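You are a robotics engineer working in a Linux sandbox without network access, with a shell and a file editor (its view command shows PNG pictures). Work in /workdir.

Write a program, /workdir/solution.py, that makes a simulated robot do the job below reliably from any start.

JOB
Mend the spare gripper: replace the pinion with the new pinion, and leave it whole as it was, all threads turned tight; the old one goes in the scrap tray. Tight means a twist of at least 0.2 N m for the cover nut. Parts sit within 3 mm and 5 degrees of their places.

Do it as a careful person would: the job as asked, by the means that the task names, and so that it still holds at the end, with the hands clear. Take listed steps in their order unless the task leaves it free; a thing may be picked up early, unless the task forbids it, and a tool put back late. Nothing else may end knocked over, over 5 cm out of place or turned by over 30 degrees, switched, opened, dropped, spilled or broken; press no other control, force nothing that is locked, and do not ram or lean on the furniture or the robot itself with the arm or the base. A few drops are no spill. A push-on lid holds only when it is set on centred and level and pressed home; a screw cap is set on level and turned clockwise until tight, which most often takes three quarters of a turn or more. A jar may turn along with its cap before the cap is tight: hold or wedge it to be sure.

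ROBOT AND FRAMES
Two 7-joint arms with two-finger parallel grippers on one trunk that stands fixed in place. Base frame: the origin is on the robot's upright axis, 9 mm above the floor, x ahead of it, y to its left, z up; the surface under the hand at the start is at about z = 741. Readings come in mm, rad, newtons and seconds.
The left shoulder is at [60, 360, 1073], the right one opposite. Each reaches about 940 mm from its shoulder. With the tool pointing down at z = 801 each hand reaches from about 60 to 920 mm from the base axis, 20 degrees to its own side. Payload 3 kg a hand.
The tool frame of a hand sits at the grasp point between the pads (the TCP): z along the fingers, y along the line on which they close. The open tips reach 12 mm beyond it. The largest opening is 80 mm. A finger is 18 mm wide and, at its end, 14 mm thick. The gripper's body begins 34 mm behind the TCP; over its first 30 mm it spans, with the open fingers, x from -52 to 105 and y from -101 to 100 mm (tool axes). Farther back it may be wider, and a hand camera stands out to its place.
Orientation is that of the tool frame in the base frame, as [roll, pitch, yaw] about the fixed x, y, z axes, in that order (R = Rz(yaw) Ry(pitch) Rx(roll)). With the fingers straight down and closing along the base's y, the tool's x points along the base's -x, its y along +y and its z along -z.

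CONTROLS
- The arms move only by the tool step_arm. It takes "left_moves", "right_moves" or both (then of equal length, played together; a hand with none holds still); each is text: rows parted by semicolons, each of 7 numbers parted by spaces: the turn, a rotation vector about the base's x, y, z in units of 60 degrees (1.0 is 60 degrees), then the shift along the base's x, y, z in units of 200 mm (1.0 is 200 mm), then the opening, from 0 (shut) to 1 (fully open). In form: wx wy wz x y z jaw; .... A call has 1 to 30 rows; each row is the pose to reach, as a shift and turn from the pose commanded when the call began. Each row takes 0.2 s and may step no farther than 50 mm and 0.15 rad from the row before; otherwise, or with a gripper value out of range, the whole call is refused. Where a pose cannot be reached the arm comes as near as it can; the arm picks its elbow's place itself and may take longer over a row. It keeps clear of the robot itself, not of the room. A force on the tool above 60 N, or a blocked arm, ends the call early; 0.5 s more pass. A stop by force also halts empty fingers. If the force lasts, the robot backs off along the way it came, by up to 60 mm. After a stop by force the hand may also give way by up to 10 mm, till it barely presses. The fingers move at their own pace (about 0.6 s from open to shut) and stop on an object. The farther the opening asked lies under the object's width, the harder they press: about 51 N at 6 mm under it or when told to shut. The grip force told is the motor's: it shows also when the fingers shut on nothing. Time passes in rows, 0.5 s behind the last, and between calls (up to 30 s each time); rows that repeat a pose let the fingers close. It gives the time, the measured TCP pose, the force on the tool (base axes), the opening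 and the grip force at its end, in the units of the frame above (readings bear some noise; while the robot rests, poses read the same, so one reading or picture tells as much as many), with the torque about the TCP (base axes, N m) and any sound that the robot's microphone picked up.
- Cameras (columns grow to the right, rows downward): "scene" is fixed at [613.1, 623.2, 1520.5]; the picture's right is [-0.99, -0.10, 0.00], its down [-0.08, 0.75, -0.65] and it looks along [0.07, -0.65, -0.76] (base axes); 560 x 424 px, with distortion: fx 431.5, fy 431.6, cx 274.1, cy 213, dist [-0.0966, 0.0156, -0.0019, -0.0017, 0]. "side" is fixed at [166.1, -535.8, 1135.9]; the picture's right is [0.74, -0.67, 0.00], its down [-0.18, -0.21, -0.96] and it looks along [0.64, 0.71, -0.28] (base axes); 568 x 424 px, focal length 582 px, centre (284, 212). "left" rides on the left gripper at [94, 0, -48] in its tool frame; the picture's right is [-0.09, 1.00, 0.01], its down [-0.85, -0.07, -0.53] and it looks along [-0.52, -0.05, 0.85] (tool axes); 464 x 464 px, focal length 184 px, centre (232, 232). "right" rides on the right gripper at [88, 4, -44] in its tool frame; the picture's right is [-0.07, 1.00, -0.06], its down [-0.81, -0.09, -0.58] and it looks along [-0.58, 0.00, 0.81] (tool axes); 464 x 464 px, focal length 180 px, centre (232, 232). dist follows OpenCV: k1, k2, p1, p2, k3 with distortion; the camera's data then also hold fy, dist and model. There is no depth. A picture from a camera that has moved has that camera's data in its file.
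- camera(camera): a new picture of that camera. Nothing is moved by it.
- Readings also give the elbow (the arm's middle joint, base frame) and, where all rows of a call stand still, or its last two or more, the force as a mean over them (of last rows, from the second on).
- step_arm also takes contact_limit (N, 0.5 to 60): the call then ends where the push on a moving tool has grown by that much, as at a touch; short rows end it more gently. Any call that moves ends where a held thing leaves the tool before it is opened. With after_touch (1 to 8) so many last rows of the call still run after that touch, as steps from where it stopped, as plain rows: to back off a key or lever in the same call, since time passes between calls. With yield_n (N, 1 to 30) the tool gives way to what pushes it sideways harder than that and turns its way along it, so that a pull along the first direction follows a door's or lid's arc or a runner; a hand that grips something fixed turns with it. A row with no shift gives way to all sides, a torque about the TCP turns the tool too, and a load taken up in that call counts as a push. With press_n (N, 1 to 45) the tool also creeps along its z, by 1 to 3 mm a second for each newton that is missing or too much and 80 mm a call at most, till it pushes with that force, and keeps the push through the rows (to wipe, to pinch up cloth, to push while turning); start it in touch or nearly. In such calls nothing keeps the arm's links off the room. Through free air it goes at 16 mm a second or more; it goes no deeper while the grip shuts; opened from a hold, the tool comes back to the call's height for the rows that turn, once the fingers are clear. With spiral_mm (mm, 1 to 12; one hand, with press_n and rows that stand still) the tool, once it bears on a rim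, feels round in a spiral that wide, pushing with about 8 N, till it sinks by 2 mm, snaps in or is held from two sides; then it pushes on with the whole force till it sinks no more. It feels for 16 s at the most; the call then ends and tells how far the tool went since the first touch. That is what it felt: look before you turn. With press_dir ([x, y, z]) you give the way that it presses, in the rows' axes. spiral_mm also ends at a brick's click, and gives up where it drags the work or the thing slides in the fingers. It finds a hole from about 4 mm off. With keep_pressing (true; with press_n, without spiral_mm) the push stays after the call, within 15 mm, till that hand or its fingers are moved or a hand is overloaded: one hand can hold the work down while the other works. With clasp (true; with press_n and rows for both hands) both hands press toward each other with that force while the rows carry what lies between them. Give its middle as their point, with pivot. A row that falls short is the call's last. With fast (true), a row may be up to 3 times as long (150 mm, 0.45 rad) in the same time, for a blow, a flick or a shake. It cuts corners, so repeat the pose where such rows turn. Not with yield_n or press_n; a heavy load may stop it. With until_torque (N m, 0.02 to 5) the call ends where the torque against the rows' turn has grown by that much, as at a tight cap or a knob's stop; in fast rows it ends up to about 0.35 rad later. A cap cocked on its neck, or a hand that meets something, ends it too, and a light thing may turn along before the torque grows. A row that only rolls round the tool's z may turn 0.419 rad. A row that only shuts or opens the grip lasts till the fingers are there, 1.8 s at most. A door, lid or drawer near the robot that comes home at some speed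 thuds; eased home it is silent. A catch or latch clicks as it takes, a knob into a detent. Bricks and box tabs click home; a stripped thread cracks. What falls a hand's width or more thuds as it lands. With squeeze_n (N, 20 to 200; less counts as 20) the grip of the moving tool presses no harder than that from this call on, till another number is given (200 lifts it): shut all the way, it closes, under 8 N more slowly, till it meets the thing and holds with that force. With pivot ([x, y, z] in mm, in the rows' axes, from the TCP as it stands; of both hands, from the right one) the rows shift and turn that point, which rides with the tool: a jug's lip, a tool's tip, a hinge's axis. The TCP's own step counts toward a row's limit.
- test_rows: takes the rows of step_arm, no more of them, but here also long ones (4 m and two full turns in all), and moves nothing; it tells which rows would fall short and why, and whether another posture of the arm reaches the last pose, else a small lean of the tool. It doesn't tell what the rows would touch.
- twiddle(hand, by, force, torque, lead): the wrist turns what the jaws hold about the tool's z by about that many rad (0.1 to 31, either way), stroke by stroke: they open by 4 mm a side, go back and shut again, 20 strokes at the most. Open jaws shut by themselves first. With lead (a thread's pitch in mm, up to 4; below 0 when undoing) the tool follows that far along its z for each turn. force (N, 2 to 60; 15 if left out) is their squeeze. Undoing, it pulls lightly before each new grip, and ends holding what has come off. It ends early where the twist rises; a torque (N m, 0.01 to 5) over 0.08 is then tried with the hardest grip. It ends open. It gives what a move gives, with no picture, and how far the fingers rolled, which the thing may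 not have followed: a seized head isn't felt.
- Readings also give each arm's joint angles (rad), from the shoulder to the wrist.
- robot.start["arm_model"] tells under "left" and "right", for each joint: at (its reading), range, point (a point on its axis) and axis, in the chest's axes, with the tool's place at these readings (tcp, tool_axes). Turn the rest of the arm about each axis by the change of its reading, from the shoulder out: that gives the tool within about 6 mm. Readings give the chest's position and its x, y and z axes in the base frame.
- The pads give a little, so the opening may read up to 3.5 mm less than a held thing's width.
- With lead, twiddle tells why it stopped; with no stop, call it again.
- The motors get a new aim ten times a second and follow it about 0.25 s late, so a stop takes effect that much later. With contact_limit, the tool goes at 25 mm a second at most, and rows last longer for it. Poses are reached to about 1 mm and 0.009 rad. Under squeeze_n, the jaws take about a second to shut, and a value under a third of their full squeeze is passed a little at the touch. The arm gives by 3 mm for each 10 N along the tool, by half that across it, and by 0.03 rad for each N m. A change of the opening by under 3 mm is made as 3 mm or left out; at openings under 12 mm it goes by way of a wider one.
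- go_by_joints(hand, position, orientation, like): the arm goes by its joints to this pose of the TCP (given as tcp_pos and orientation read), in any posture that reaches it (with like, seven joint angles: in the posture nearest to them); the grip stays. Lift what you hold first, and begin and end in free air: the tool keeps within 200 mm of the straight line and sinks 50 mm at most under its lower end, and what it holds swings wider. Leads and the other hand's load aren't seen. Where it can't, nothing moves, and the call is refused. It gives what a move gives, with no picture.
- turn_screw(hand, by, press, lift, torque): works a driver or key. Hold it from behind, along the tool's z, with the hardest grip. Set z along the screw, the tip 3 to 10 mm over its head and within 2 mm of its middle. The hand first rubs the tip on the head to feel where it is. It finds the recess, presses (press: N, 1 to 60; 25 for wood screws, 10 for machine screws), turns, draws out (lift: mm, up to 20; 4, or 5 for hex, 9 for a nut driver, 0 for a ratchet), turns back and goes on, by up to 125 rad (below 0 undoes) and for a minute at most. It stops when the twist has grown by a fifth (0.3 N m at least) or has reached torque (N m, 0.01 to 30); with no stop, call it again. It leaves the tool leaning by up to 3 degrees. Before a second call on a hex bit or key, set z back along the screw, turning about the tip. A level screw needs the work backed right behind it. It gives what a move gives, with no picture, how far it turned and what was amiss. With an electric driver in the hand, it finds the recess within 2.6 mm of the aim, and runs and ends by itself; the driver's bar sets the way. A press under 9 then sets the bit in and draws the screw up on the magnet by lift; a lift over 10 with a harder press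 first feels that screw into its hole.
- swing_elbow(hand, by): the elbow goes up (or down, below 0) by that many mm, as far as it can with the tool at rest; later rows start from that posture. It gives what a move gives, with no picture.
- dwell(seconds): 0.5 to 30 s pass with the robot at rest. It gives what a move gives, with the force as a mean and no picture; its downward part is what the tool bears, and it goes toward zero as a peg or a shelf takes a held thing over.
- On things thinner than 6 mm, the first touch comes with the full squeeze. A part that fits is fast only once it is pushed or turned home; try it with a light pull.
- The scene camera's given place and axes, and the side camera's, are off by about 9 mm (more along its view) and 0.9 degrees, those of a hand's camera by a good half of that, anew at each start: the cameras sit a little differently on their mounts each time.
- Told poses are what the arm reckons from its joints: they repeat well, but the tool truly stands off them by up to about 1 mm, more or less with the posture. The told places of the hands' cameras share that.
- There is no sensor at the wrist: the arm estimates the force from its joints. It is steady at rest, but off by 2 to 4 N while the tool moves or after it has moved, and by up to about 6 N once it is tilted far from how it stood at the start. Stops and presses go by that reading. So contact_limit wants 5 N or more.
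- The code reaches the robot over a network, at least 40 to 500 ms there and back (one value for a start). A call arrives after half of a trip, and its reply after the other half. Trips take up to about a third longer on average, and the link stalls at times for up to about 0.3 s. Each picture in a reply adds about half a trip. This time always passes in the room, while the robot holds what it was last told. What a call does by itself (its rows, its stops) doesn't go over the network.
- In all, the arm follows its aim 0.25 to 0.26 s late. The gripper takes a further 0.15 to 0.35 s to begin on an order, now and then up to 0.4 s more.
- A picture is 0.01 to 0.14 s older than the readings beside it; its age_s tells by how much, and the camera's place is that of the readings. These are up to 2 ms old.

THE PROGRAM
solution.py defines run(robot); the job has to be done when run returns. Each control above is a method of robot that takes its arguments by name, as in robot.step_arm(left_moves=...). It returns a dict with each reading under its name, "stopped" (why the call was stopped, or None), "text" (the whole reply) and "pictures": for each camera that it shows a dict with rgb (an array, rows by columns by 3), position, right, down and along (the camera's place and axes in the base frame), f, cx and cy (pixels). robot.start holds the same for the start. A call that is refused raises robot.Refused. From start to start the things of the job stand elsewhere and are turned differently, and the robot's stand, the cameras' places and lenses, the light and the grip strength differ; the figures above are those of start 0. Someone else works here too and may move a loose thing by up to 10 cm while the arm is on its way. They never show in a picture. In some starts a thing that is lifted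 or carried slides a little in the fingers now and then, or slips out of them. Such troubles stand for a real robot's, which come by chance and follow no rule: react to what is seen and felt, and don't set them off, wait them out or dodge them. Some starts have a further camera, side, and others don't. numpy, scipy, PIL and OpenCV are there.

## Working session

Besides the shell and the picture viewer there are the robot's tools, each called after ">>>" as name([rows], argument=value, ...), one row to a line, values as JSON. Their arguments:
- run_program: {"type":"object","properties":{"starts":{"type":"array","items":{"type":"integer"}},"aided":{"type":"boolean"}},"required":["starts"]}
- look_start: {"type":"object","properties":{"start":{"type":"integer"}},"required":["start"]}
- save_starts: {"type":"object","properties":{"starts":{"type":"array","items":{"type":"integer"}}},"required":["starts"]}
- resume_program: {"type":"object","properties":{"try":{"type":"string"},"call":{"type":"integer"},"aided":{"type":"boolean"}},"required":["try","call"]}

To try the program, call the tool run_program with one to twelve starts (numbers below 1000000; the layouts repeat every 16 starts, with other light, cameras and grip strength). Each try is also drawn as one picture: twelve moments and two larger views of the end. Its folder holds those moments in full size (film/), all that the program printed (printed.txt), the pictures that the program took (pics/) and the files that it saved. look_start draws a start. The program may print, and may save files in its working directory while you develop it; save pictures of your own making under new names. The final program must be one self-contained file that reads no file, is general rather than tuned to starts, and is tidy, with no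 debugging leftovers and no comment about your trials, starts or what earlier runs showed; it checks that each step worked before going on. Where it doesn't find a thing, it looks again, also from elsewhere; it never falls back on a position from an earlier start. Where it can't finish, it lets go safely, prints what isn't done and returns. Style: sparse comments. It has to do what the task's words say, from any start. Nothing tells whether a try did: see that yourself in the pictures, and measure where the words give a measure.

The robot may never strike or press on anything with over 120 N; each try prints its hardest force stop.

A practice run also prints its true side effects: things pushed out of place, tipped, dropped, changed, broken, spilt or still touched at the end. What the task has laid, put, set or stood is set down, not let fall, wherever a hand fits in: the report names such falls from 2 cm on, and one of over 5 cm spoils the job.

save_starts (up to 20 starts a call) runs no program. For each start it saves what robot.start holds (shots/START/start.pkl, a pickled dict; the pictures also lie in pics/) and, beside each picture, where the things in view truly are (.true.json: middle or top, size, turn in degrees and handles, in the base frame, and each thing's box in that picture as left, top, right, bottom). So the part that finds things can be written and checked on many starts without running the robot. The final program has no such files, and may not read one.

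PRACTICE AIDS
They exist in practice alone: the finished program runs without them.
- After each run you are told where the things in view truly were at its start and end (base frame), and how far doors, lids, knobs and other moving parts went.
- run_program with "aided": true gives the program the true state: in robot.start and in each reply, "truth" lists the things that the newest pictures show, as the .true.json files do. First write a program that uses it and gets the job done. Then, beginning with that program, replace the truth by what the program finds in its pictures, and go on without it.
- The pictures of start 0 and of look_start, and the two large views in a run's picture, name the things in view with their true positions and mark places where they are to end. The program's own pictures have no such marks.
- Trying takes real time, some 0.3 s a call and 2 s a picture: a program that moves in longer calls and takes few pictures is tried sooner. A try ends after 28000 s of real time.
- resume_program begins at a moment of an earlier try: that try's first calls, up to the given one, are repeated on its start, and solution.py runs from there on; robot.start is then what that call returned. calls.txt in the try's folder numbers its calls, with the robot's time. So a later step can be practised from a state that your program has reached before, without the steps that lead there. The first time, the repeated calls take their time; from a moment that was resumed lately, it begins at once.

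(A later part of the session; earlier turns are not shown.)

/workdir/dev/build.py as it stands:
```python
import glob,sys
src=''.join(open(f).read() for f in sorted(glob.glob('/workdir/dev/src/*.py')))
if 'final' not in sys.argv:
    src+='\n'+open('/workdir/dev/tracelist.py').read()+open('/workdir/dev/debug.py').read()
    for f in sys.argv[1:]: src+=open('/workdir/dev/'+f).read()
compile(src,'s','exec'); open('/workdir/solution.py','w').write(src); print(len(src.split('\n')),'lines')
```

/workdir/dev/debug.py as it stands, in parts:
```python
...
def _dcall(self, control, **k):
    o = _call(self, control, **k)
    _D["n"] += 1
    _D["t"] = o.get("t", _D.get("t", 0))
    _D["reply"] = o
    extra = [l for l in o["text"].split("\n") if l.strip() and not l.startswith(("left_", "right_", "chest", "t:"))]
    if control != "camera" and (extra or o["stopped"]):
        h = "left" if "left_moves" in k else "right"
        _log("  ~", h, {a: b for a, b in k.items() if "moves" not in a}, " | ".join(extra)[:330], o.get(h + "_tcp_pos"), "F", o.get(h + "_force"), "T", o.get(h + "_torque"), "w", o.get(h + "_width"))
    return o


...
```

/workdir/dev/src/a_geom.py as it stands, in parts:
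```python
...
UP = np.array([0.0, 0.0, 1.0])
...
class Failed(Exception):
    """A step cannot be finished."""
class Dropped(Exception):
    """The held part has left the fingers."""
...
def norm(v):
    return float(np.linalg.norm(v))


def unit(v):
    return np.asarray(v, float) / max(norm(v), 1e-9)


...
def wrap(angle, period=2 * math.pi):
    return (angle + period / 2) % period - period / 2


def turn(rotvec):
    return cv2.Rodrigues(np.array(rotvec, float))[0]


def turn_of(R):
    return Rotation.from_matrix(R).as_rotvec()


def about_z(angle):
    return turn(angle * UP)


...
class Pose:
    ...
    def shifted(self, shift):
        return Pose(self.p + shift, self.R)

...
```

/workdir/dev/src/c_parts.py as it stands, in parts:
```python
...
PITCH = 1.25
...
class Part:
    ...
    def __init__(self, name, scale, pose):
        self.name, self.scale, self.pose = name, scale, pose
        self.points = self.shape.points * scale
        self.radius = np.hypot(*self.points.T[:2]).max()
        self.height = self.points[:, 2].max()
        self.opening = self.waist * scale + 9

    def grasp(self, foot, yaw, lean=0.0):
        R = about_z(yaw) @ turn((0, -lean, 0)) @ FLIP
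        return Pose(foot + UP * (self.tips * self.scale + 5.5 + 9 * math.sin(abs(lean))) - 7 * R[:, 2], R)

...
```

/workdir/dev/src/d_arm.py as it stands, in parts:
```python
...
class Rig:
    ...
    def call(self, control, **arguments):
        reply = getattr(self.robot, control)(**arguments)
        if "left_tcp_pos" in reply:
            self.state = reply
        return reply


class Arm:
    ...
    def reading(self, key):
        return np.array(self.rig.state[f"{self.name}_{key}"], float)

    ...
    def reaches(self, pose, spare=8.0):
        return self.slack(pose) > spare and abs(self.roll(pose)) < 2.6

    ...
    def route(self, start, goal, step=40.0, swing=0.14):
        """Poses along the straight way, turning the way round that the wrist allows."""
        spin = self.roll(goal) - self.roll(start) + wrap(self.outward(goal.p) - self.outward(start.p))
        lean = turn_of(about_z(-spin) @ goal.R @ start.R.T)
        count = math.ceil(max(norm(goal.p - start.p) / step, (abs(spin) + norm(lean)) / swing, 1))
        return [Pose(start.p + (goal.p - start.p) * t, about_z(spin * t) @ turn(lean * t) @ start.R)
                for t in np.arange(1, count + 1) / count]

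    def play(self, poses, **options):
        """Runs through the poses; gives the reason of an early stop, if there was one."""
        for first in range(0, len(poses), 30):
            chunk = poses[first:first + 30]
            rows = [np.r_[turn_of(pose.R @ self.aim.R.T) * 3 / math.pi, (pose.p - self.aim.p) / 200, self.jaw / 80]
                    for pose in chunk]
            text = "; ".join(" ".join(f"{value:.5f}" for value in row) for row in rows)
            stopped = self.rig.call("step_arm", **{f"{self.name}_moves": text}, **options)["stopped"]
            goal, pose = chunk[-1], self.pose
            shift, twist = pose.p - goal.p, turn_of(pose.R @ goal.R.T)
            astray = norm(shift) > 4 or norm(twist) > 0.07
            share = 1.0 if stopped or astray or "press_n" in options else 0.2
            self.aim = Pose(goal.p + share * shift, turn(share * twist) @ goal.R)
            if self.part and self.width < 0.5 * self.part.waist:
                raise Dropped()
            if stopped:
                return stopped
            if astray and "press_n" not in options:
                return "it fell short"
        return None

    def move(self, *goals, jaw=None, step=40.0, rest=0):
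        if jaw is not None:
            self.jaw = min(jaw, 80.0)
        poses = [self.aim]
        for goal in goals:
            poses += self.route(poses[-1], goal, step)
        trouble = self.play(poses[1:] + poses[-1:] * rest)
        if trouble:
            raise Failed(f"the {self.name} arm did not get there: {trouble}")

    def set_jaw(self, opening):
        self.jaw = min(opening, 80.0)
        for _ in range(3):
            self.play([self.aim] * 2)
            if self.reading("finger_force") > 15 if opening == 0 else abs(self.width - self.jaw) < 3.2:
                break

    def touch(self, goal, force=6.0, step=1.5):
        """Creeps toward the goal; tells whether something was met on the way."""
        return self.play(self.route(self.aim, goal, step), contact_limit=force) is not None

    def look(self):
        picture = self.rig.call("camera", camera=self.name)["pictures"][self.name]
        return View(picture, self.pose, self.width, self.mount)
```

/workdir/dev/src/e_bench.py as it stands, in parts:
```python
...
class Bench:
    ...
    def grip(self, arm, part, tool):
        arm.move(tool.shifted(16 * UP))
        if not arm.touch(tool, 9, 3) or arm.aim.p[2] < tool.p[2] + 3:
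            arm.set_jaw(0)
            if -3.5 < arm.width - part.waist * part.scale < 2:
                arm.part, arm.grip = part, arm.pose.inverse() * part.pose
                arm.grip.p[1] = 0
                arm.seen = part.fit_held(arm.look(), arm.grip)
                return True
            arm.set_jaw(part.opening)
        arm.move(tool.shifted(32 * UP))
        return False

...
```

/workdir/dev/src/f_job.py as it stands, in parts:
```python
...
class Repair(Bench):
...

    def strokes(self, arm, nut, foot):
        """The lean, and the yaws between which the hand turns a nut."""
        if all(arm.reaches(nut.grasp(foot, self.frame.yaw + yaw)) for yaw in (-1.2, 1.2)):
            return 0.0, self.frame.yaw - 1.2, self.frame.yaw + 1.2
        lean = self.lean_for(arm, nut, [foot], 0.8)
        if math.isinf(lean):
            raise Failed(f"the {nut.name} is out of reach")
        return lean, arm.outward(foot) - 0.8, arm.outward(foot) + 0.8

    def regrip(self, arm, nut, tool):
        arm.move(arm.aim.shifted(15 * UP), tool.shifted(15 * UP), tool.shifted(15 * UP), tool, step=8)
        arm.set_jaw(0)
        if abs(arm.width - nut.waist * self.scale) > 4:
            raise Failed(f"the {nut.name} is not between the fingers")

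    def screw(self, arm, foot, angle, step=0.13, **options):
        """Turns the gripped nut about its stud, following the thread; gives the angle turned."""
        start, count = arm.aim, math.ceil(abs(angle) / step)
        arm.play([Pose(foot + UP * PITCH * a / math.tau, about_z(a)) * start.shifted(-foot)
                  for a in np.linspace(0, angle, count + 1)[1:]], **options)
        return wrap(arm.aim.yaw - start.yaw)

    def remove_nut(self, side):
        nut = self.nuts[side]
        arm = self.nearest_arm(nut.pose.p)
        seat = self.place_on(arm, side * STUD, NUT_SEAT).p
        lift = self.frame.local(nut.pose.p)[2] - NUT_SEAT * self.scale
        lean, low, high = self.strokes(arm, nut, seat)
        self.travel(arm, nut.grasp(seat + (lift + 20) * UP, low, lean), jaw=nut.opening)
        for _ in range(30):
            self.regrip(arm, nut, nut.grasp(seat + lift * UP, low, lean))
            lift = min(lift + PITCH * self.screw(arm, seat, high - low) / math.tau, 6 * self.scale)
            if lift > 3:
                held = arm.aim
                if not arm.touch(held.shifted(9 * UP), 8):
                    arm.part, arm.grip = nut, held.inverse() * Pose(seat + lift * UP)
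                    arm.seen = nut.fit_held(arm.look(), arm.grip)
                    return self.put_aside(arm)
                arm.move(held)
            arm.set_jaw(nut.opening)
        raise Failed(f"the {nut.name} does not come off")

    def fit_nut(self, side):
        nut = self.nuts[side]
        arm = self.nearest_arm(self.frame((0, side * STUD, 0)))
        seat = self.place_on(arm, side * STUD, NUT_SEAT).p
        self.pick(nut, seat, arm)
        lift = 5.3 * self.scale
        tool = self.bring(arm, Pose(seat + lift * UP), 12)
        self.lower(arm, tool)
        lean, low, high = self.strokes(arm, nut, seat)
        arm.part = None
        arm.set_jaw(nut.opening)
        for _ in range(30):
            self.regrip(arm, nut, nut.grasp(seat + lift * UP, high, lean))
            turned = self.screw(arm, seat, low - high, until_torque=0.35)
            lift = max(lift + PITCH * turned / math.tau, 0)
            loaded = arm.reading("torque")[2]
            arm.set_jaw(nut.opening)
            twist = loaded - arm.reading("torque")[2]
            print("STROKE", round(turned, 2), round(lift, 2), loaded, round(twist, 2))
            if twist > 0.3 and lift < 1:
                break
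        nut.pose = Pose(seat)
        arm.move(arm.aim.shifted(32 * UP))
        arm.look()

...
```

```bash
cd /workdir; sed -i 's/not l.startswith(("left_", "right_", "chest", "t:"))/not l.startswith(("left_", "right_", "chest", "t:")) and "joints allow" not in l/' dev/debug.py; grep -v "{} [a-z]* joints allow\|} [a-z]* joints allow" runs/015_start2/printed.txt | cut -c1-300 | head -150
```

```text
   2  < spot_work  = P([641.7 -33.1 806. ] [0. 0. 5.])
   4     TRUE V0 new pinion [612, -257, 762] y148 t0; gear cover [641, -31, 817] y-85 t0; cover nut [637, 17, 821] y-116 t0; cover nut [645, -79, 821] y-78 t0; gripper leaflet [885, 45, 889] y-86 t0; scrap tray [623, 232, 765] y-105 t0
  19  < calibrate left, P([641.7 -33.1 806. ] [0. 0. 5.]) = [641.3 -30.  806.4   0.1   0.9   1.3   1.   -3.4  -5.    5.6  -0.    0.   -0. ]
  36  < calibrate right, P([641.3 -30.  806.4] [0.  0.  4.9]) = [641.6 -30.9 806.5   0.1   0.9   1.2   1.   -1.1  -0.6  11.6   0.    0.    0. ]
  36  > find_tray  t=65
  42   < spot_tray  = [P([622.9 230.9 771. ] [ 0.   0.  75.4]), [64.2 49.8]]
  44   < spot_tray  = [P([624.4 233.5 771. ] [ 0.  0. 75.]), [57.3 48.7]]
  44  > find new pinion t=79
  51   < sightings new pinion, [V20, V21, V22] = [P([ 604.8 -259.1  765. ] [0. 0. 0.]), P([ 612.8 -123.1  765. ] [0. 0. 0.]), P([842.8  26.9 765. ] [0. 0. 0.]), P([ 790.8 -175.1  765. ] [0. 0. 0.]), P([ 806.8 -111.1  765. ] [0. 0. 0.])]
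  55   < fit_standing_pinion  = [P([ 611.6 -257.1  751. ] [ 0.   0.  -2.3]), [0.78 0.29 0.29]]
  55  > remove_nut -1 t=99
  55   < strokes right, right cover nut, [645.8 -78.8 811.9] = [0.00, -1.11, 1.29]
 115     TRUE V25 cover nut [645, -81, 835] y-5 t0 rel[2.3 0.4 9. ]
 115    < fit  = [P([645.6 -80.9 826.8] [-0.4  0.   0.4]), 0.82]
 115   < fit_held right cover nut, V25, P([ 1.   0.  17.3] [-0.  -0.  73.6]) = P([ 2.  -0.2 17.2] [ 0.4  0.1 72.8])
 115   < free_spot right cover nut, [646.1 -78.1 843.8], [right] = [ 556.4 -205.5  751. ]
 117      TRUE V26 cover nut [555, -207, 773] y-74 t0 rel[ 2.7 -0.1  9.1]
 117     < fit  = [P([ 555.7 -207.1  765. ] [ -0.1  -0.1 -69.6]), 0.82]
 117    < fit_held right cover nut, V26, P([ 1.   0.  17.3] [-0.  -0.  73.6]) = P([ 2.  -0.2 17.1] [ 0.   0.  73.1])
 117   < bring right, P([ 556.4 -205.5  751. ] [0. 0. 5.]), 14 = P([ 557.4 -205.4  768.3] [0.  0.  3.6])
 118   < lower right, P([ 557.4 -205.4  768.3] [0.  0.  3.6]) = 0.07
 120  > remove_nut 1 t=278
 120   < strokes left, left cover nut, [637.2  17.9 811.7] = [0.00, -1.34, 0.26]
 211     TRUE V27 cover nut [637, 18, 834] y2 t0 rel[ 0.1 -0.2  9.2]; cover nut [556, -206, 759] y-74 t0
 211    < fit  = [P([635.3  18.  827.3] [ 0.2 -0.1 -0.4]), 0.83]
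 211   < fit_held left cover nut, V27, P([-0.  -0.1 17.1] [ 0.1  0.  15. ]) = P([ 1.8  0.2 15.9] [ 0.  -0.2 15.3])
 211   < free_spot left cover nut, [637.1  18.  843.3], [left] = [541.4 124.5 751. ]
 213      TRUE V28 cover nut [542, 124, 773] y-8 t0 rel[-0.5 -1.   9. ]
 213     < fit  = [P([539.1 124.9 766.7] [ -0.1   0.4 -10.2]), 0.88]
 213    < fit_held left cover nut, V28, P([-0.  -0.1 17.1] [ 0.1  0.  15. ]) = P([ 2.2  0.1 15.3] [ 0.1  0.3 15.3])
 213   < bring left, P([541.4 124.5 751. ] [0. 0. 5.]), 14 = P([541.4 124.6 768.1] [ 0.1 -0.   5. ])
 214   < lower left, P([541.4 124.6 768.1] [ 0.1 -0.   5. ]) = 0.07
 216  > remove_cover  t=509
 216   < best_grasp right, cover, 0.00 = P([641.6 -30.9 826.2] [0. 0. 5.])
 219     TRUE V29 cover nut [542, 124, 759] y-8 t0
 223     < fit  = [P([641.8 -31.2 806. ] [-0.   0.3  5. ]), 0.99]
 223    < fit_held cover, V30, P([-0.4  0.  20. ] [-0.3  0.1  0.2]) = P([-0.7 -0.  20.5] [-0.3  0.4  0.2])
 223   < grip right, cover, P([641.6 -30.9 826.2] [0. 0. 5.]) = True
 224   < free_spot cover, [641.5 -30.9 848.1], [right] = [421.4 -25.5 751. ]
 226      TRUE V31 gear cover [420, -26, 775] y-85 t0 rel[ 0.4 -0.2  9.3]
 226     < fit  = [P([420.7 -26.2 763.7] [-0.   0.3  5. ]), 0.99]
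 226    < fit_held cover, V31, P([-0.4  0.  20. ] [-0.3  0.1  0.2]) = P([-0.3 -0.4 20.6] [-0.3  0.5  0.1])
 226   < bring right, P([421.4 -25.5 751. ] [0. 0. 5.]), 14 = P([421.  -25.4 771. ] [-0.3 -0.1  5.1])
 227   < lower right, P([421.  -25.4 771. ] [-0.3 -0.1  5.1]) = 0.57
 229  > scrap_pinion  t=538
 229   < best_grasp left, old pinion, 0.00 = P([641.3 -30.  818.9] [0. 0. 5.])
 232     TRUE V32 gear cover [421, -26, 762] y-85 t0; pinion [641, -31, 805] y-85 t0
 236    < fit_held old pinion, V33, P([-0.4  0.  24.9] [-0.1  0.2  0.3]) = None
 236   < grip left, old pinion, P([641.3 -30.  818.9] [0. 0. 5.]) = True
 239      TRUE V34 pinion [624, 233, 780] y-85 t0 rel[ 0.7 -0.5 14.1]
 239    < fit_held old pinion, V34, P([-0.4  0.  24.9] [-0.1  0.2  0.3]) = P([-0.8  0.  25.6] [-0.2 -2.7  1.6])
 239   < bring left, P([624.4 233.5 755. ] [0. 0. 5.]), 14 = P([623.9 233.5 779.9] [-0.1 -0.2  5.2])
 240   < lower left, P([623.9 233.5 779.9] [-0.1 -0.2  5.2]) = -0.03
 243     TRUE V35 pinion [624, 233, 766] y-85 t0
 243  > fit_pinion  t=566
 243   > pick new pinion, [641.4 -30.5 806.4] t=566
 243    < best_grasp right, new pinion, 0.00 = P([ 611.6 -257.1  776. ] [0. 0. 5.])
 246    < fit_standing_pinion  = [P([ 611.4 -257.2  751. ] [ 0.   0.  -2.3]), [0.75 0.3  0.32]]
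 250       TRUE V37 new pinion [612, -258, 762] y147 t0 rel[-1.  -0.2 14. ]
 250     < fit_held new pinion, V37, P([-0.5  0.  25. ] [-0.1 -0.1  7.3]) = P([ 0.  -0.4 25. ] [0.1 1.1 8.5])
 250    < grip right, new pinion, P([ 611.4 -257.2  776. ] [0. 0. 5.]) = True
 250   < pick  = right
 252      TRUE V38 new pinion [642, -31, 835] y155 t0 rel[-0.9 -0.4 13.7]
 252    < fit_held new pinion, V38, P([-0.5  0.  25. ] [-0.1 -0.1  7.3]) = P([ 0.3 -0.4 25.2] [0.  0.9 7.2])
 252   < bring right, P([641.6 -30.9 794. ] [0. 0. 5.]), 30 = P([641.1 -31.  819. ] [-0.1  0.1 12.3])
 255   < lower right, P([641.1 -31.  819. ] [-0.1  0.1 12.3]) = 17.19
 259     TRUE V39 new pinion [641, -31, 805] y154 t0
 259  > fit_cover  t=598
 259   > pick cover, [641.4 -30.5 806.4] t=598
 259    < best_grasp right, cover, 0.00 = P([421.7 -25.1 770.7] [0. 0. 5.])
 261    < fit  = [P([421.5 -25.8 751. ] [0. 0. 5.]), 0.87]
 265      < fit  = [P([421.6 -26.2 750.9] [0.  0.4 5. ]), 0.99]
 265     < fit_held cover, V41, P([-0.   0.  19.6] [-0.1 -0.2 -0.2]) = P([-0.2 -0.2 19.7] [-0.1  0.3 -0.2])
 265    < grip right, cover, P([421.5 -25.8 770.7] [0. 0. 5.]) = True
 265   < pick  = right
 267      TRUE V42 gear cover [641, -31, 841] y-85 t0 rel[0.6 0.3 8.7]
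 267     < fit  = [P([641.3 -31.6 830. ] [0.1 0.2 5.2]), 0.99]
 267    < fit_held cover, V42, P([-0.   0.  19.6] [-0.1 -0.2 -0.2]) = P([ 0.3 -0.3 19.7] [-0.1  0.2 -0.2])
 267   < bring right, P([641.6 -30.9 806.5] [0. 0. 5.]), 24 = P([641.6 -30.9 826.1] [-0.1  0.2  4.8])
 268   < lower right, P([641.6 -30.9 826.1] [-0.1  0.2  4.8]) = -0.77
 271     TRUE V43 gear cover [641, -30, 817] y-85 t0
 271  > fit_nut -1 t=620
 271   > pick right cover nut, [645.8 -78.8 811.9], right t=620
 271    < best_grasp right, right cover nut, 0.00 = P([ 557.  -205.9  767.7] [0. 0. 5.])
 273    < fit  = [P([ 556.3 -206.2  751. ] [  0.    0.  -68.9]), 1.00]
 277      < fit  = [P([ 554.6 -206.6  751.9] [ -0.7   0.2 -67.7]), 1.00]
 277     < fit_held right cover nut, V45, P([ 0.8  0.  16.7] [ 0.  -0.  73.8]) = P([ 2.6 -0.4 15.8] [ 0.8  0.2 72.6])
 277    < grip right, right cover nut, P([ 556.3 -206.2  767.7] [0. 0. 5.]) = True
 277   < pick  = right
 279      TRUE V46 cover nut [645, -78, 837] y-125 t0 rel[1.4 0.7 8.7]
 279     < fit  = [P([644.  -78.3 829.8] [  -0.7    0.2 -119.3]), 0.93]
 279    < fit_held right cover nut, V46, P([ 0.8  0.  16.7] [ 0.  -0.  73.8]) = P([ 1.9 -0.2 15.9] [ 0.8  0.2 73.2])
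 279   < bring right, P([645.8 -78.8 816.7] [0. 0. 0.]), 12 = P([646.3 -79.3 833.4] [  0.    0.  -46.2])
 280   < lower right, P([646.3 -79.3 833.4] [  0.    0.  -46.2]) = 1.08
 280   < strokes right, right cover nut, [645.8 -78.8 811.9] = [0.00, -1.11, 1.29]
STROKE -2.4 4.42 0.02 0.02
STROKE -2.4 3.94 -0.03 0.05
STROKE -2.4 3.46 0.04 0.05
STROKE -2.4 2.98 -0.07 -0.01
STROKE -2.4 2.51 -0.04 0.0
STROKE -2.4 2.03 -0.03 0.0
STROKE -2.4 1.55 -0.08 0.01
STROKE -2.4 1.07 -0.03 0.02
STROKE -2.4 0.6 0.02 -0.01
STROKE -2.4 0.12 -0.01 -0.01
STROKE -2.4 0 -0.04 -0.01
STROKE -2.4 0 -0.04 -0.05
STROKE -2.4 0 -0.17 -0.03
STROKE -1.79 0 -0.08 -0.06
STROKE -0.14 0 -0.25 -0.27
STROKE -0.14 0 -0.23 -0.2
STROKE -0.15 0 -0.33 -0.23
STROKE -0.18 0 -0.4 -0.3
STROKE -0.16 0 -0.25 -0.26
STROKE -0.2 0 -0.38 -0.25
STROKE -0.18 0 -0.29 -0.22
STROKE -0.22 0 -0.38 -0.29
STROKE -0.26 0 -0.2 -0.3
STROKE -0.3 0 -0.32 -0.22
STROKE -0.42 0 -0.13 -0.01
STROKE -0.03 0 -0.36 -0.26
STROKE -0.41 0 -0.1 -0.08
STROKE -0.38 0 -0.33 -0.19
STROKE -2.4 0 -0.06 -0.01
STROKE -0.01 0 -0.11 -0.11
 403     TRUE V47 cover nut [645, -79, 820] y128 t0
 403  > fit_nut 1 t=951
 403   > pick left cover nut, [637.2  17.9 811.7], left t=951
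 403    < best_grasp left, left cover nut, 0.00 = P([542.  124.7 767.7] [0. 0. 5.])
 406    < fit  = [P([543.1 124.8 751. ] [  0.    0.  -11.2]), 1.00]
 410      < fit  = [P([540.2 124.8 752.7] [ -0.1   0.2 -11.4]), 1.00]
 410     < fit_held left cover nut, V49, P([-0.3  0.  16.9] [ 0.2  0.1 16.1]) = P([ 2.5 -0.1 15.2] [ 0.3  0.2 16.3])
 410    < grip left, left cover nut, P([543.1 124.8 767.7] [0. 0. 5.]) = True
 410   < pick  = left
 412      TRUE V50 cover nut [637, 18, 837] y-57 t0 rel[-0.2  0.   8.3]
 412     < fit  = [P([635.1  19.8 829.9] [ -0.2   0.6 -60.6]), 0.93]
 412    < fit_held left cover nut, V50, P([-0.3  0.  16.9] [ 0.2  0.1 16.1]) = P([ 2.4 -0.  15.4] [ 0.3  0.4 16.5])
 412   < bring left, P([637.2  17.9 816.6] [0. 0. 0.]), 12 = P([636.9  18.  833.5] [  0.2  -0.1 -43.9])
 413   < lower left, P([636.9  18.  833.5] [  0.2  -0.1 -43.9]) = 1.02
 413   < strokes left, left cover nut, [637.2  17.9 811.7] = [0.00, -1.34, 0.26]
STROKE -1.6 4.58 -0.19 -0.02
STROKE -1.6 4.26 -0.17 -0.02
STROKE -1.6 3.94 -0.16 0.1
STROKE -1.6 3.62 0.01 -0.02
STROKE -1.15 3.39 -0.09 0.01
STROKE -1.6 3.07 -0.23 0.0
STROKE -1.6 2.75 -0.14 0.02
 443   ! fit_nut Failed('the left arm did not get there: it fell short')
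CRASH Traceback (most recent call last):
  File "solution.py", line 1193, in run
```

```bash
cd /workdir; awk '$1>=332 && $1<=350 || $1>=392 && $1<=403' runs/015_start2/printed.txt | sed 's/[a-z]* joints allow a turn about the tool.s z of: \[[^]]*\]//' | cut -c1-400; awk '$1>=252 && $1<=258' runs/015_start2/printed.txt | cut -c1-500;  awk '$1>=96 && $1<=114' runs/015_start2/printed.txt | sed 's/[a-z]* joints allow a turn about the tool.s z of: \[[^]]*\]//' | cut -c1-330
```

```text
 332     ~ right {'until_torque': 0.35}  [645.7, -79.3, 827.9] F [-0.7, 1.2, -0.8] T [0.01, -0.04, -0.17] w 24.4
 333     ~ right {}  [645.6, -79.3, 827.9] F [-1.1, 0.7, -0.6] T [0.07, -0.17, -0.14] w 34.5
 334     ~ right {}  [645.7, -78.2, 828.6] F [-1.4, 2.2, -2.1] T [-0.21, -0.22, -0.05] w 34.5
 335     ~ right {}  [645.7, -78.4, 828.7] F [-1.8, 2.2, -2.1] T [-0.21, -0.22, -0.03] w 24.6
 336     ~ right {'until_torque': 0.35}  | stopped in row 15 (right hand): the torque grew by the amount asked; the commanded pose is now the measured one [645.8, -79.1, 828.5] F [-2.8, 1.0, -2.0] T [-0.29, -0.21, -0.08] w 24.4
 337     ~ right {}  [645.8, -79.1, 828.5] F [-2.1, 2.0, -3.4] T [-0.18, -0.3, -0.02] w 34.5
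 338     ~ right {}  [645.4, -78.8, 828.3] F [-2.4, 1.0, -1.5] T [0.13, -0.36, -0.01] w 34.5
 339     ~ right {}  [645.6, -78.9, 828.4] F [-3.3, 1.1, -1.4] T [0.09, -0.74, -0.05] w 24.6
 340     ~ right {'until_torque': 0.35}  | stopped in row 3 (right hand): the torque grew by the amount asked; the commanded pose is now the measured one [645.7, -78.8, 828.4] F [-1.7, 1.8, -2.8] T [0.0, -0.45, -0.25] w 24.4
 341     ~ right {}  [645.7, -78.8, 828.4] F [-1.3, 0.8, -2.8] T [0.05, -0.27, 0.02] w 35.4
 342     ~ right {}  [645.5, -78.7, 828.7] F [-1.5, 1.4, -3.0] T [-0.03, -0.14, -0.09] w 35.4
 343     ~ right {}  [645.6, -78.8, 828.8] F [-2.4, 1.0, -2.4] T [0.01, -0.29, 0.03] w 24.6
 344     ~ right {'until_torque': 0.35}  | stopped in row 3 (right hand): the torque grew by the amount asked; the commanded pose is now the measured one [645.7, -78.7, 828.7] F [-1.6, 0.3, -1.9] T [0.21, -0.02, -0.23] w 24.4
 345     ~ right {}  [645.7, -78.7, 828.8] F [-1.6, 0.1, -1.9] T [0.1, -0.18, -0.03] w 35.4
 346     ~ right {}  [645.6, -78.8, 828.4] F [-0.6, 2.4, -1.1] T [-0.07, -0.21, -0.06] w 35.4
 347     ~ right {}  [645.6, -78.9, 828.4] F [-2.5, 2.0, 0.0] T [-0.01, -0.09, 0.01] w 24.6
 348     ~ right {'until_torque': 0.35}  | stopped in row 3 (right hand): the torque grew by the amount asked; the commanded pose is now the measured one [645.6, -78.9, 828.4] F [-1.2, 1.2, -0.6] T [0.06, 0.06, -0.33] w 24.4
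 349     ~ right {}  [645.6, -78.9, 828.4] F [-0.4, 0.8, -1.2] T [0.06, 0.0, -0.1] w 35.4
 350     ~ right {}  [645.7, -78.0, 828.9] F [-0.5, 0.9, -2.9] T [0.03, -0.08, -0.01] w 35.4
 392     ~ right {'until_torque': 0.35}  | stopped in row 5 (right hand): the torque grew by the amount asked; the commanded pose is now the measured one [645.4, -78.9, 828.5] F [-0.1, 2.5, -2.4] T [-0.02, -0.09, -0.33] w 24.4
 393     ~ right {}  [645.4, -78.9, 828.5] F [-0.1, 1.0, -2.4] T [0.03, -0.08, -0.14] w 35.4
 394     ~ right {}  [645.9, -79.1, 828.7] F [0.2, 1.4, -4.1] T [-0.11, -0.03, 0.01] w 35.4
 395     ~ right {}  [645.5, -78.9, 828.5] F [-0.9, 1.8, -4.1] T [0.02, 0.31, 0.08] w 24.6
 396     ~ right {'until_torque': 0.35}  [645.7, -79.3, 828.5] F [-0.8, 1.1, -2.1] T [0.13, -0.28, -0.06] w 24.4
 397     ~ right {}  [645.9, -78.7, 827.6] F [-0.2, 0.8, -1.9] T [0.01, -0.05, -0.05] w 35.4
 398     ~ right {}  [645.8, -79.2, 828.1] F [-0.7, 0.6, -1.2] T [-0.02, -0.02, -0.06] w 35.4
 399     ~ right {}  [645.5, -79.0, 828.2] F [-2.1, 0.5, -0.5] T [0.07, 0.22, 0.18] w 24.6
 400     ~ right {'until_torque': 0.35}  | stopped in row 2 (right hand): the torque grew by the amount asked; the commanded pose is now the measured one [645.4, -79.2, 828.2] F [-0.3, 2.2, -1.5] T [-0.28, -0.24, -0.11] w 24.6
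 401     ~ right {}  [645.4, -79.2, 828.1] F [1.0, 2.0, -1.5] T [-0.11, 0.02, 0.0] w 34.8
 402     ~ right {}  [645.3, -78.7, 860.6] F [0.4, 2.3, -2.0] T [-0.16, 0.16, -0.02] w 34.8
 403     TRUE V47 cover nut [645, -79, 820] y128 t0
 403  > fit_nut 1 t=951
 403   > pick left cover nut, [637.2  17.9 811.7], left t=951
 403    < best_grasp left, left cover nut, 0.00 = P([542.  124.7 767.7] [0. 0. 5.])
 252      TRUE V38 new pinion [642, -31, 835] y155 t0 rel[-0.9 -0.4 13.7]
 252    < fit_held new pinion, V38, P([-0.5  0.  25. ] [-0.1 -0.1  7.3]) = P([ 0.3 -0.4 25.2] [0.  0.9 7.2])
 252   < bring right, P([641.6 -30.9 794. ] [0. 0. 5.]), 30 = P([641.1 -31.  819. ] [-0.1  0.1 12.3])
 253      ~ right {'contact_limit': 6.0} right joints allow a turn about the tool's z of: [2.269, -4.538] | stopped in row 12 (right hand): the force on the tool changed by as much as was asked; the commanded pose now lies on the row's line, as far along as the tool got [641.2, -30.7, 836.3] F [-0.6, 2.1, -3.4] T [-0.02, 0.02, 0.0] w 16.2
 254      ~ right {'contact_limit': 6.0} right joints allow a turn about the tool's z of: [2.269, -4.538] | stopped in row 4 (right hand): the force on the tool changed by as much as was asked; the commanded pose now lies on the row's line, as far along as the tool got [641.2, -30.8, 836.3] F [-0.6, 2.3, -3.7] T [-0.06, -0.06, 0.01] w 16.2
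 255      ~ right {'contact_limit': 6.0} right joints allow a turn about the tool's z of: [2.269, -4.538] | stopped in row 4 (right hand): the force on the tool changed by as much as was asked; the commanded pose now lies on the row's line, as far along as the tool got [641.2, -30.8, 836.2] F [-1.3, 2.6, -3.8] T [-0.04, -0.13, 0.01] w 16.2
 255   < lower right, P([641.1 -31.  819. ] [-0.1  0.1 12.3]) = 17.19
 256     ~ right {'press_n': 10, 'spiral_mm': 3, 'press_dir': [0, 0, -1]} right joints allow a turn about the tool's z of: [2.269, -4.538] | the right tool went since the first touch: [-0.5, -0.3, -17.5] | stopped in row 3 (right hand): it sank and bears again, or is held from two sides; the commanded pose is now the measured one [640.9, -31.3, 818.5] F [-1.8, 0.6, -2.8] T [0.01, -0.11, 0.06] w 16.2
 257     ~ right {} right joints allow a turn about the tool's z of: [2.269, -4.538] [640.9, -31.2, 818.5] F [-1.7, 0.7, -2.9] T [0.02, -0.11, 0.06] w 26.4
 258     ~ right {} right joints allow a turn about the tool's z of: [2.269, -4.538] [641.1, -31.2, 850.4] F [-1.9, 0.9, -2.5] T [-0.04, -0.23, -0.14] w 26.4
  96     ~ right {'contact_limit': 8}  | stopped in row 4 (right hand): the force on the tool changed by as much as was asked; the commanded pose now lies on the row's line, as far along as the tool got [645.6, -78.5, 833.6] F [-1.5, 2.7, -2.7] T [-0.04, -0.16, 0.02] w 24.4
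  97     ~ right {}  [645.6, -78.6, 833.6] F [-2.1, 4.7, -2.6] T [-0.07, -0.19, 0.03] w 24.4
  98     ~ right {}  [646.1, -79.8, 833.5] F [-0.7, 2.0, -3.1] T [-0.01, -0.15, -0.08] w 35.4
  99     ~ right {}  [646.4, -79.1, 833.5] F [-2.1, 1.2, -2.4] T [-0.08, -0.2, -0.1] w 35.4
 100     ~ right {}  [646.0, -79.7, 833.6] F [-4.3, 0.2, -2.0] T [-0.06, -0.1, -0.11] w 24.6
 101     ~ right {}  [645.7, -77.9, 834.0] F [-2.3, 3.5, -3.6] T [0.15, -0.05, 0.03] w 24.6
 102     ~ right {'contact_limit': 8}  | stopped in row 4 (right hand): the force on the tool changed by as much as was asked; the commanded pose now lies on the row's line, as far along as the tool got [645.7, -77.9, 834.0] F [-0.5, 1.5, -3.8] T [0.23, -0.03, 0.06] w 24.6
 103     ~ right {}  [645.7, -78.0, 834.0] F [-1.9, 3.1, -3.6] T [0.29, -0.18, 0.01] w 24.6
 104     ~ right {}  [646.5, -79.1, 833.8] F [0.1, 1.3, -4.2] T [0.19, 0.02, 0.0] w 34.8
 105     ~ right {}  [646.2, -79.6, 834.0] F [-0.3, 1.8, -1.8] T [0.05, 0.07, 0.01] w 34.8
 106     ~ right {}  [646.0, -79.7, 834.1] F [-1.2, 0.8, -2.1] T [0.04, 0.1, 0.02] w 24.6
 107     ~ right {}  [645.8, -77.5, 834.6] F [-1.6, 4.7, -2.4] T [0.13, 0.33, 0.01] w 24.6
 108     ~ right {'contact_limit': 8}  | stopped in row 4 (right hand): the force on the tool changed by as much as was asked; the commanded pose now lies on the row's line, as far along as the tool got [645.8, -77.6, 834.6] F [0.8, 4.2, -2.5] T [0.14, 0.3, 0.0] w 24.6
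 109     ~ right {}  [645.8, -77.6, 834.6] F [-0.3, 6.8, -2.5] T [0.15, 0.3, 0.0] w 24.6
 110     ~ right {}  [645.9, -77.5, 834.6] F [-1.1, 0.8, -2.5] T [0.07, 0.13, -0.01] w 34.5
 111     ~ right {}  [646.6, -80.7, 834.6] F [-0.7, 1.1, -1.9] T [0.03, -0.04, 0.0] w 34.5
 112     ~ right {}  [646.6, -81.0, 834.0] F [-1.1, 1.2, -2.2] T [0.03, -0.1, -0.02] w 24.4
 113     ~ right {}  [646.2, -77.2, 835.1] F [-1.9, 6.5, -4.5] T [-0.13, -0.08, -0.1] w 24.4
 114     ~ right {'contact_limit': 8}  [646.0, -78.9, 844.0] F [-1.4, 1.1, -3.3] T [0.07, -0.11, -0.06] w 24.4
```

View /workdir/runs/015_start2/film.png

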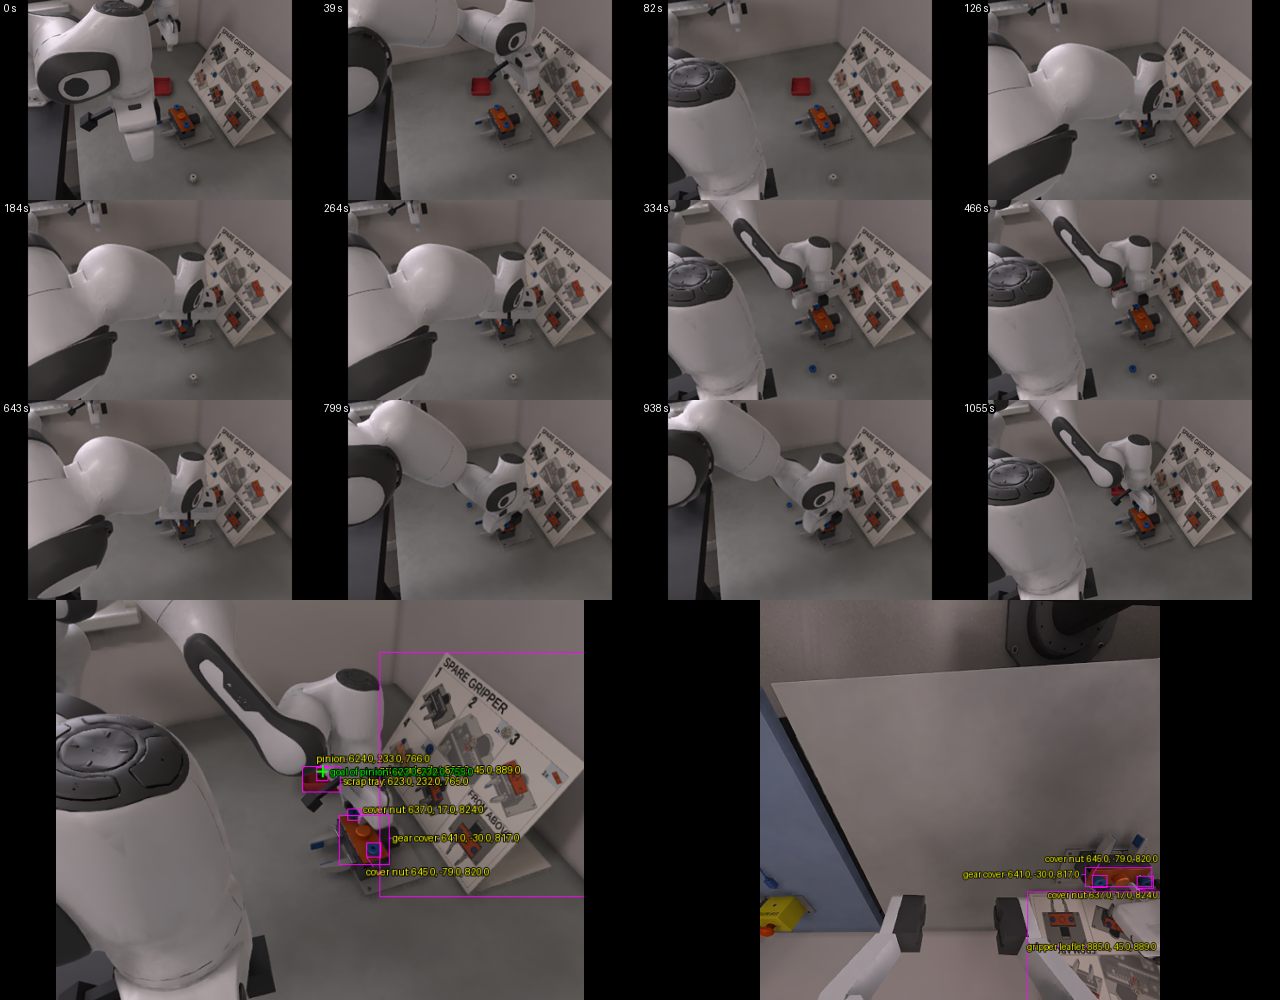

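```bash
cd /workdir/dev; python - <<'E'
p='/workdir/dev/src/d_arm.py'; s=open(p).read()
a=s.index('    def play('); b=s.index('    def look(')
s=s[:a]+'''    def play(self, poses, **options):
        """Runs through the poses; gives the reason of an early stop, if there was one."""
        for first in range(0, len(poses), 30):
            start, chunk = self.aim, poses[first:first + 30]
            rows = [np.r_[turn_of(pose.R @ start.R.T) * 3 / math.pi, (pose.p - start.p) / 200, self.jaw / 80]
                    for pose in chunk]
            text = "; ".join(" ".join(f"{value:.5f}" for value in row) for row in rows)
            reply = self.rig.call("step_arm", **{f"{self.name}_moves": text}, **options)
            stopped, pose, self.aim = reply["stopped"], self.pose, chunk[-1]
            if stopped and "row's line" in reply["text"]:
                way = unit(self.aim.p - start.p)
                self.aim = self.aim.shifted(way * ((pose.p - self.aim.p) @ way))
            elif stopped or "press_n" in options:
                self.aim = pose
            elif norm(pose.p - self.aim.p) > 4 or norm(turn_of(pose.R @ self.aim.R.T)) > 0.07:
                stopped, self.aim = "it fell short", pose
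            if self.part and self.width < 0.5 * self.part.waist:
                raise Dropped(self)
            if stopped:
                return stopped
        return None

    def move(self, *goals, jaw=None, step=40.0):
        if jaw is not None:
            self.jaw = min(jaw, 80.0)
        poses = [self.aim]
        for goal in goals:
            poses += self.route(poses[-1], goal, step)
        trouble = self.play(poses[1:])
        if trouble:
            raise Failed(f"the {self.name} arm did not get there: {trouble}")
        # Rows count from the commanded pose, which the readings only tell roughly.
        pose, aim = self.pose, self.aim
        self.aim = Pose(aim.p + 0.15 * (pose.p - aim.p), turn(0.15 * turn_of(pose.R @ aim.R.T)) @ aim.R)

    def set_jaw(self, opening, **options):
        self.jaw = min(opening, 80.0)
        for _ in range(3):
            self.play([self.aim] * 2, **options)
            if self.reading("finger_force") > 12 if opening == 0 else abs(self.width - self.jaw) < 3.2:
                break

    def shut(self, squeeze=200):
        self.set_jaw(0, squeeze_n=squeeze)

    def touch(self, goal, force=6.0, step=1.5):
        """Creeps toward the goal; tells whether something was met on the way."""
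        return self.play(self.route(self.aim, goal, step), contact_limit=force) is not None

'''+s[b:]
open(p,'w').write(s)

p='/workdir/dev/src/e_bench.py'; s=open(p).read()
s=s.replace('arm.set_jaw(0)','arm.shut()')
s=s.replace('''        for _ in range(3):
            if not arm.touch(tool.shifted(-6 * UP)):
                break
            if arm.pose.p[2] < tool.p[2] + 2.5:
                break
''','''        for _ in range(4):
            before = arm.pose.p[2]
            if not arm.touch(tool.shifted(-6 * UP)) or not tool.p[2] + 2.5 < arm.pose.p[2] < before - 1:
                break
''')
open(p,'w').write(s)

p='/workdir/dev/src/f_job.py'; s=open(p).read()
a=s.index('    def strokes('); b=s.index('    def remove_nut(')
s=s[:a]+'''    def strokes(self, arm, nut, foot):
        """The lean, and the yaws between which the hand turns a nut; at both the open fingers miss the knob."""
        outward = arm.outward(foot)
        for swing, leans in ((1.2, (0,)), (0.8, np.arange(0, 0.41, 0.04))):
            low, high = min(outward - swing, self.frame.yaw - 0.6), max(outward + swing, self.frame.yaw + 0.6)
            for lean in leans:
                if all(arm.reaches(nut.grasp(foot, yaw, lean)) for yaw in (low, high)):
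                    return lean, low, high
        raise Failed(f"the {nut.name} is out of reach")

    def regrip(self, arm, nut, tool, squeeze=200):
        above = tool.shifted(15 * UP)
        arm.move(arm.aim.shifted(15 * UP), above, above, tool, step=8)
        arm.shut(squeeze)
        if abs(arm.width - nut.waist * self.scale) > 4:
            raise Failed(f"the {nut.name} is not between the fingers")

    def screw(self, arm, foot, angle):
        """Turns the gripped nut about its stud, following the thread; gives the rise."""
        start, count = arm.aim, math.ceil(abs(angle) / 0.13)
        arm.play([Pose(foot + UP * PITCH * a / math.tau, about_z(a)) * start.shifted(-foot)
                  for a in np.linspace(0, angle, count + 1)[1:]])
        return PITCH * wrap(arm.aim.yaw - start.yaw) / math.tau

    def let_go(self, arm, nut):
        """Opens the fingers; gives the tightening twist that they held."""
        loaded = arm.reading("torque")[2]
        arm.set_jaw(nut.opening)
        return loaded - arm.reading("torque")[2]

'''+s[b:]
s=s.replace('lift + PITCH * self.screw(arm, seat, high - low) / math.tau','lift + self.screw(arm, seat, high - low)')
a=s.index('            self.regrip(arm, nut, nut.grasp(seat + lift * UP, high, lean))'); b=s.index('        nut.pose = Pose(seat)')
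s=s[:a]+'''            self.regrip(arm, nut, nut.grasp(seat + lift * UP, high, lean), 20)
            lift = max(lift + self.screw(arm, seat, low - high), 0)
            twist = self.let_go(arm, nut)
            print("%.2f" % twist, end=" ")
            if twist > 0.1 and lift < 1:
                break
        print("|", end=" ")
        for _ in range(6):
            self.regrip(arm, nut, nut.grasp(seat, low + 0.25, lean))
            self.screw(arm, seat, -0.25)
            print("%.2f" % self.let_go(arm, nut), end=" ")
        print("TWIST", arm.name, "%.2f" % (high - low), lean)
'''+s[b:]
open(p,'w').write(s)
p='/workdir/dev/src/c_parts.py'; s=open(p).read()
s=s.replace('self.waist * scale + 9','self.waist * scale + 8')
open(p,'w').write(s)
E
python build.py
```

```text
1218 lines
```

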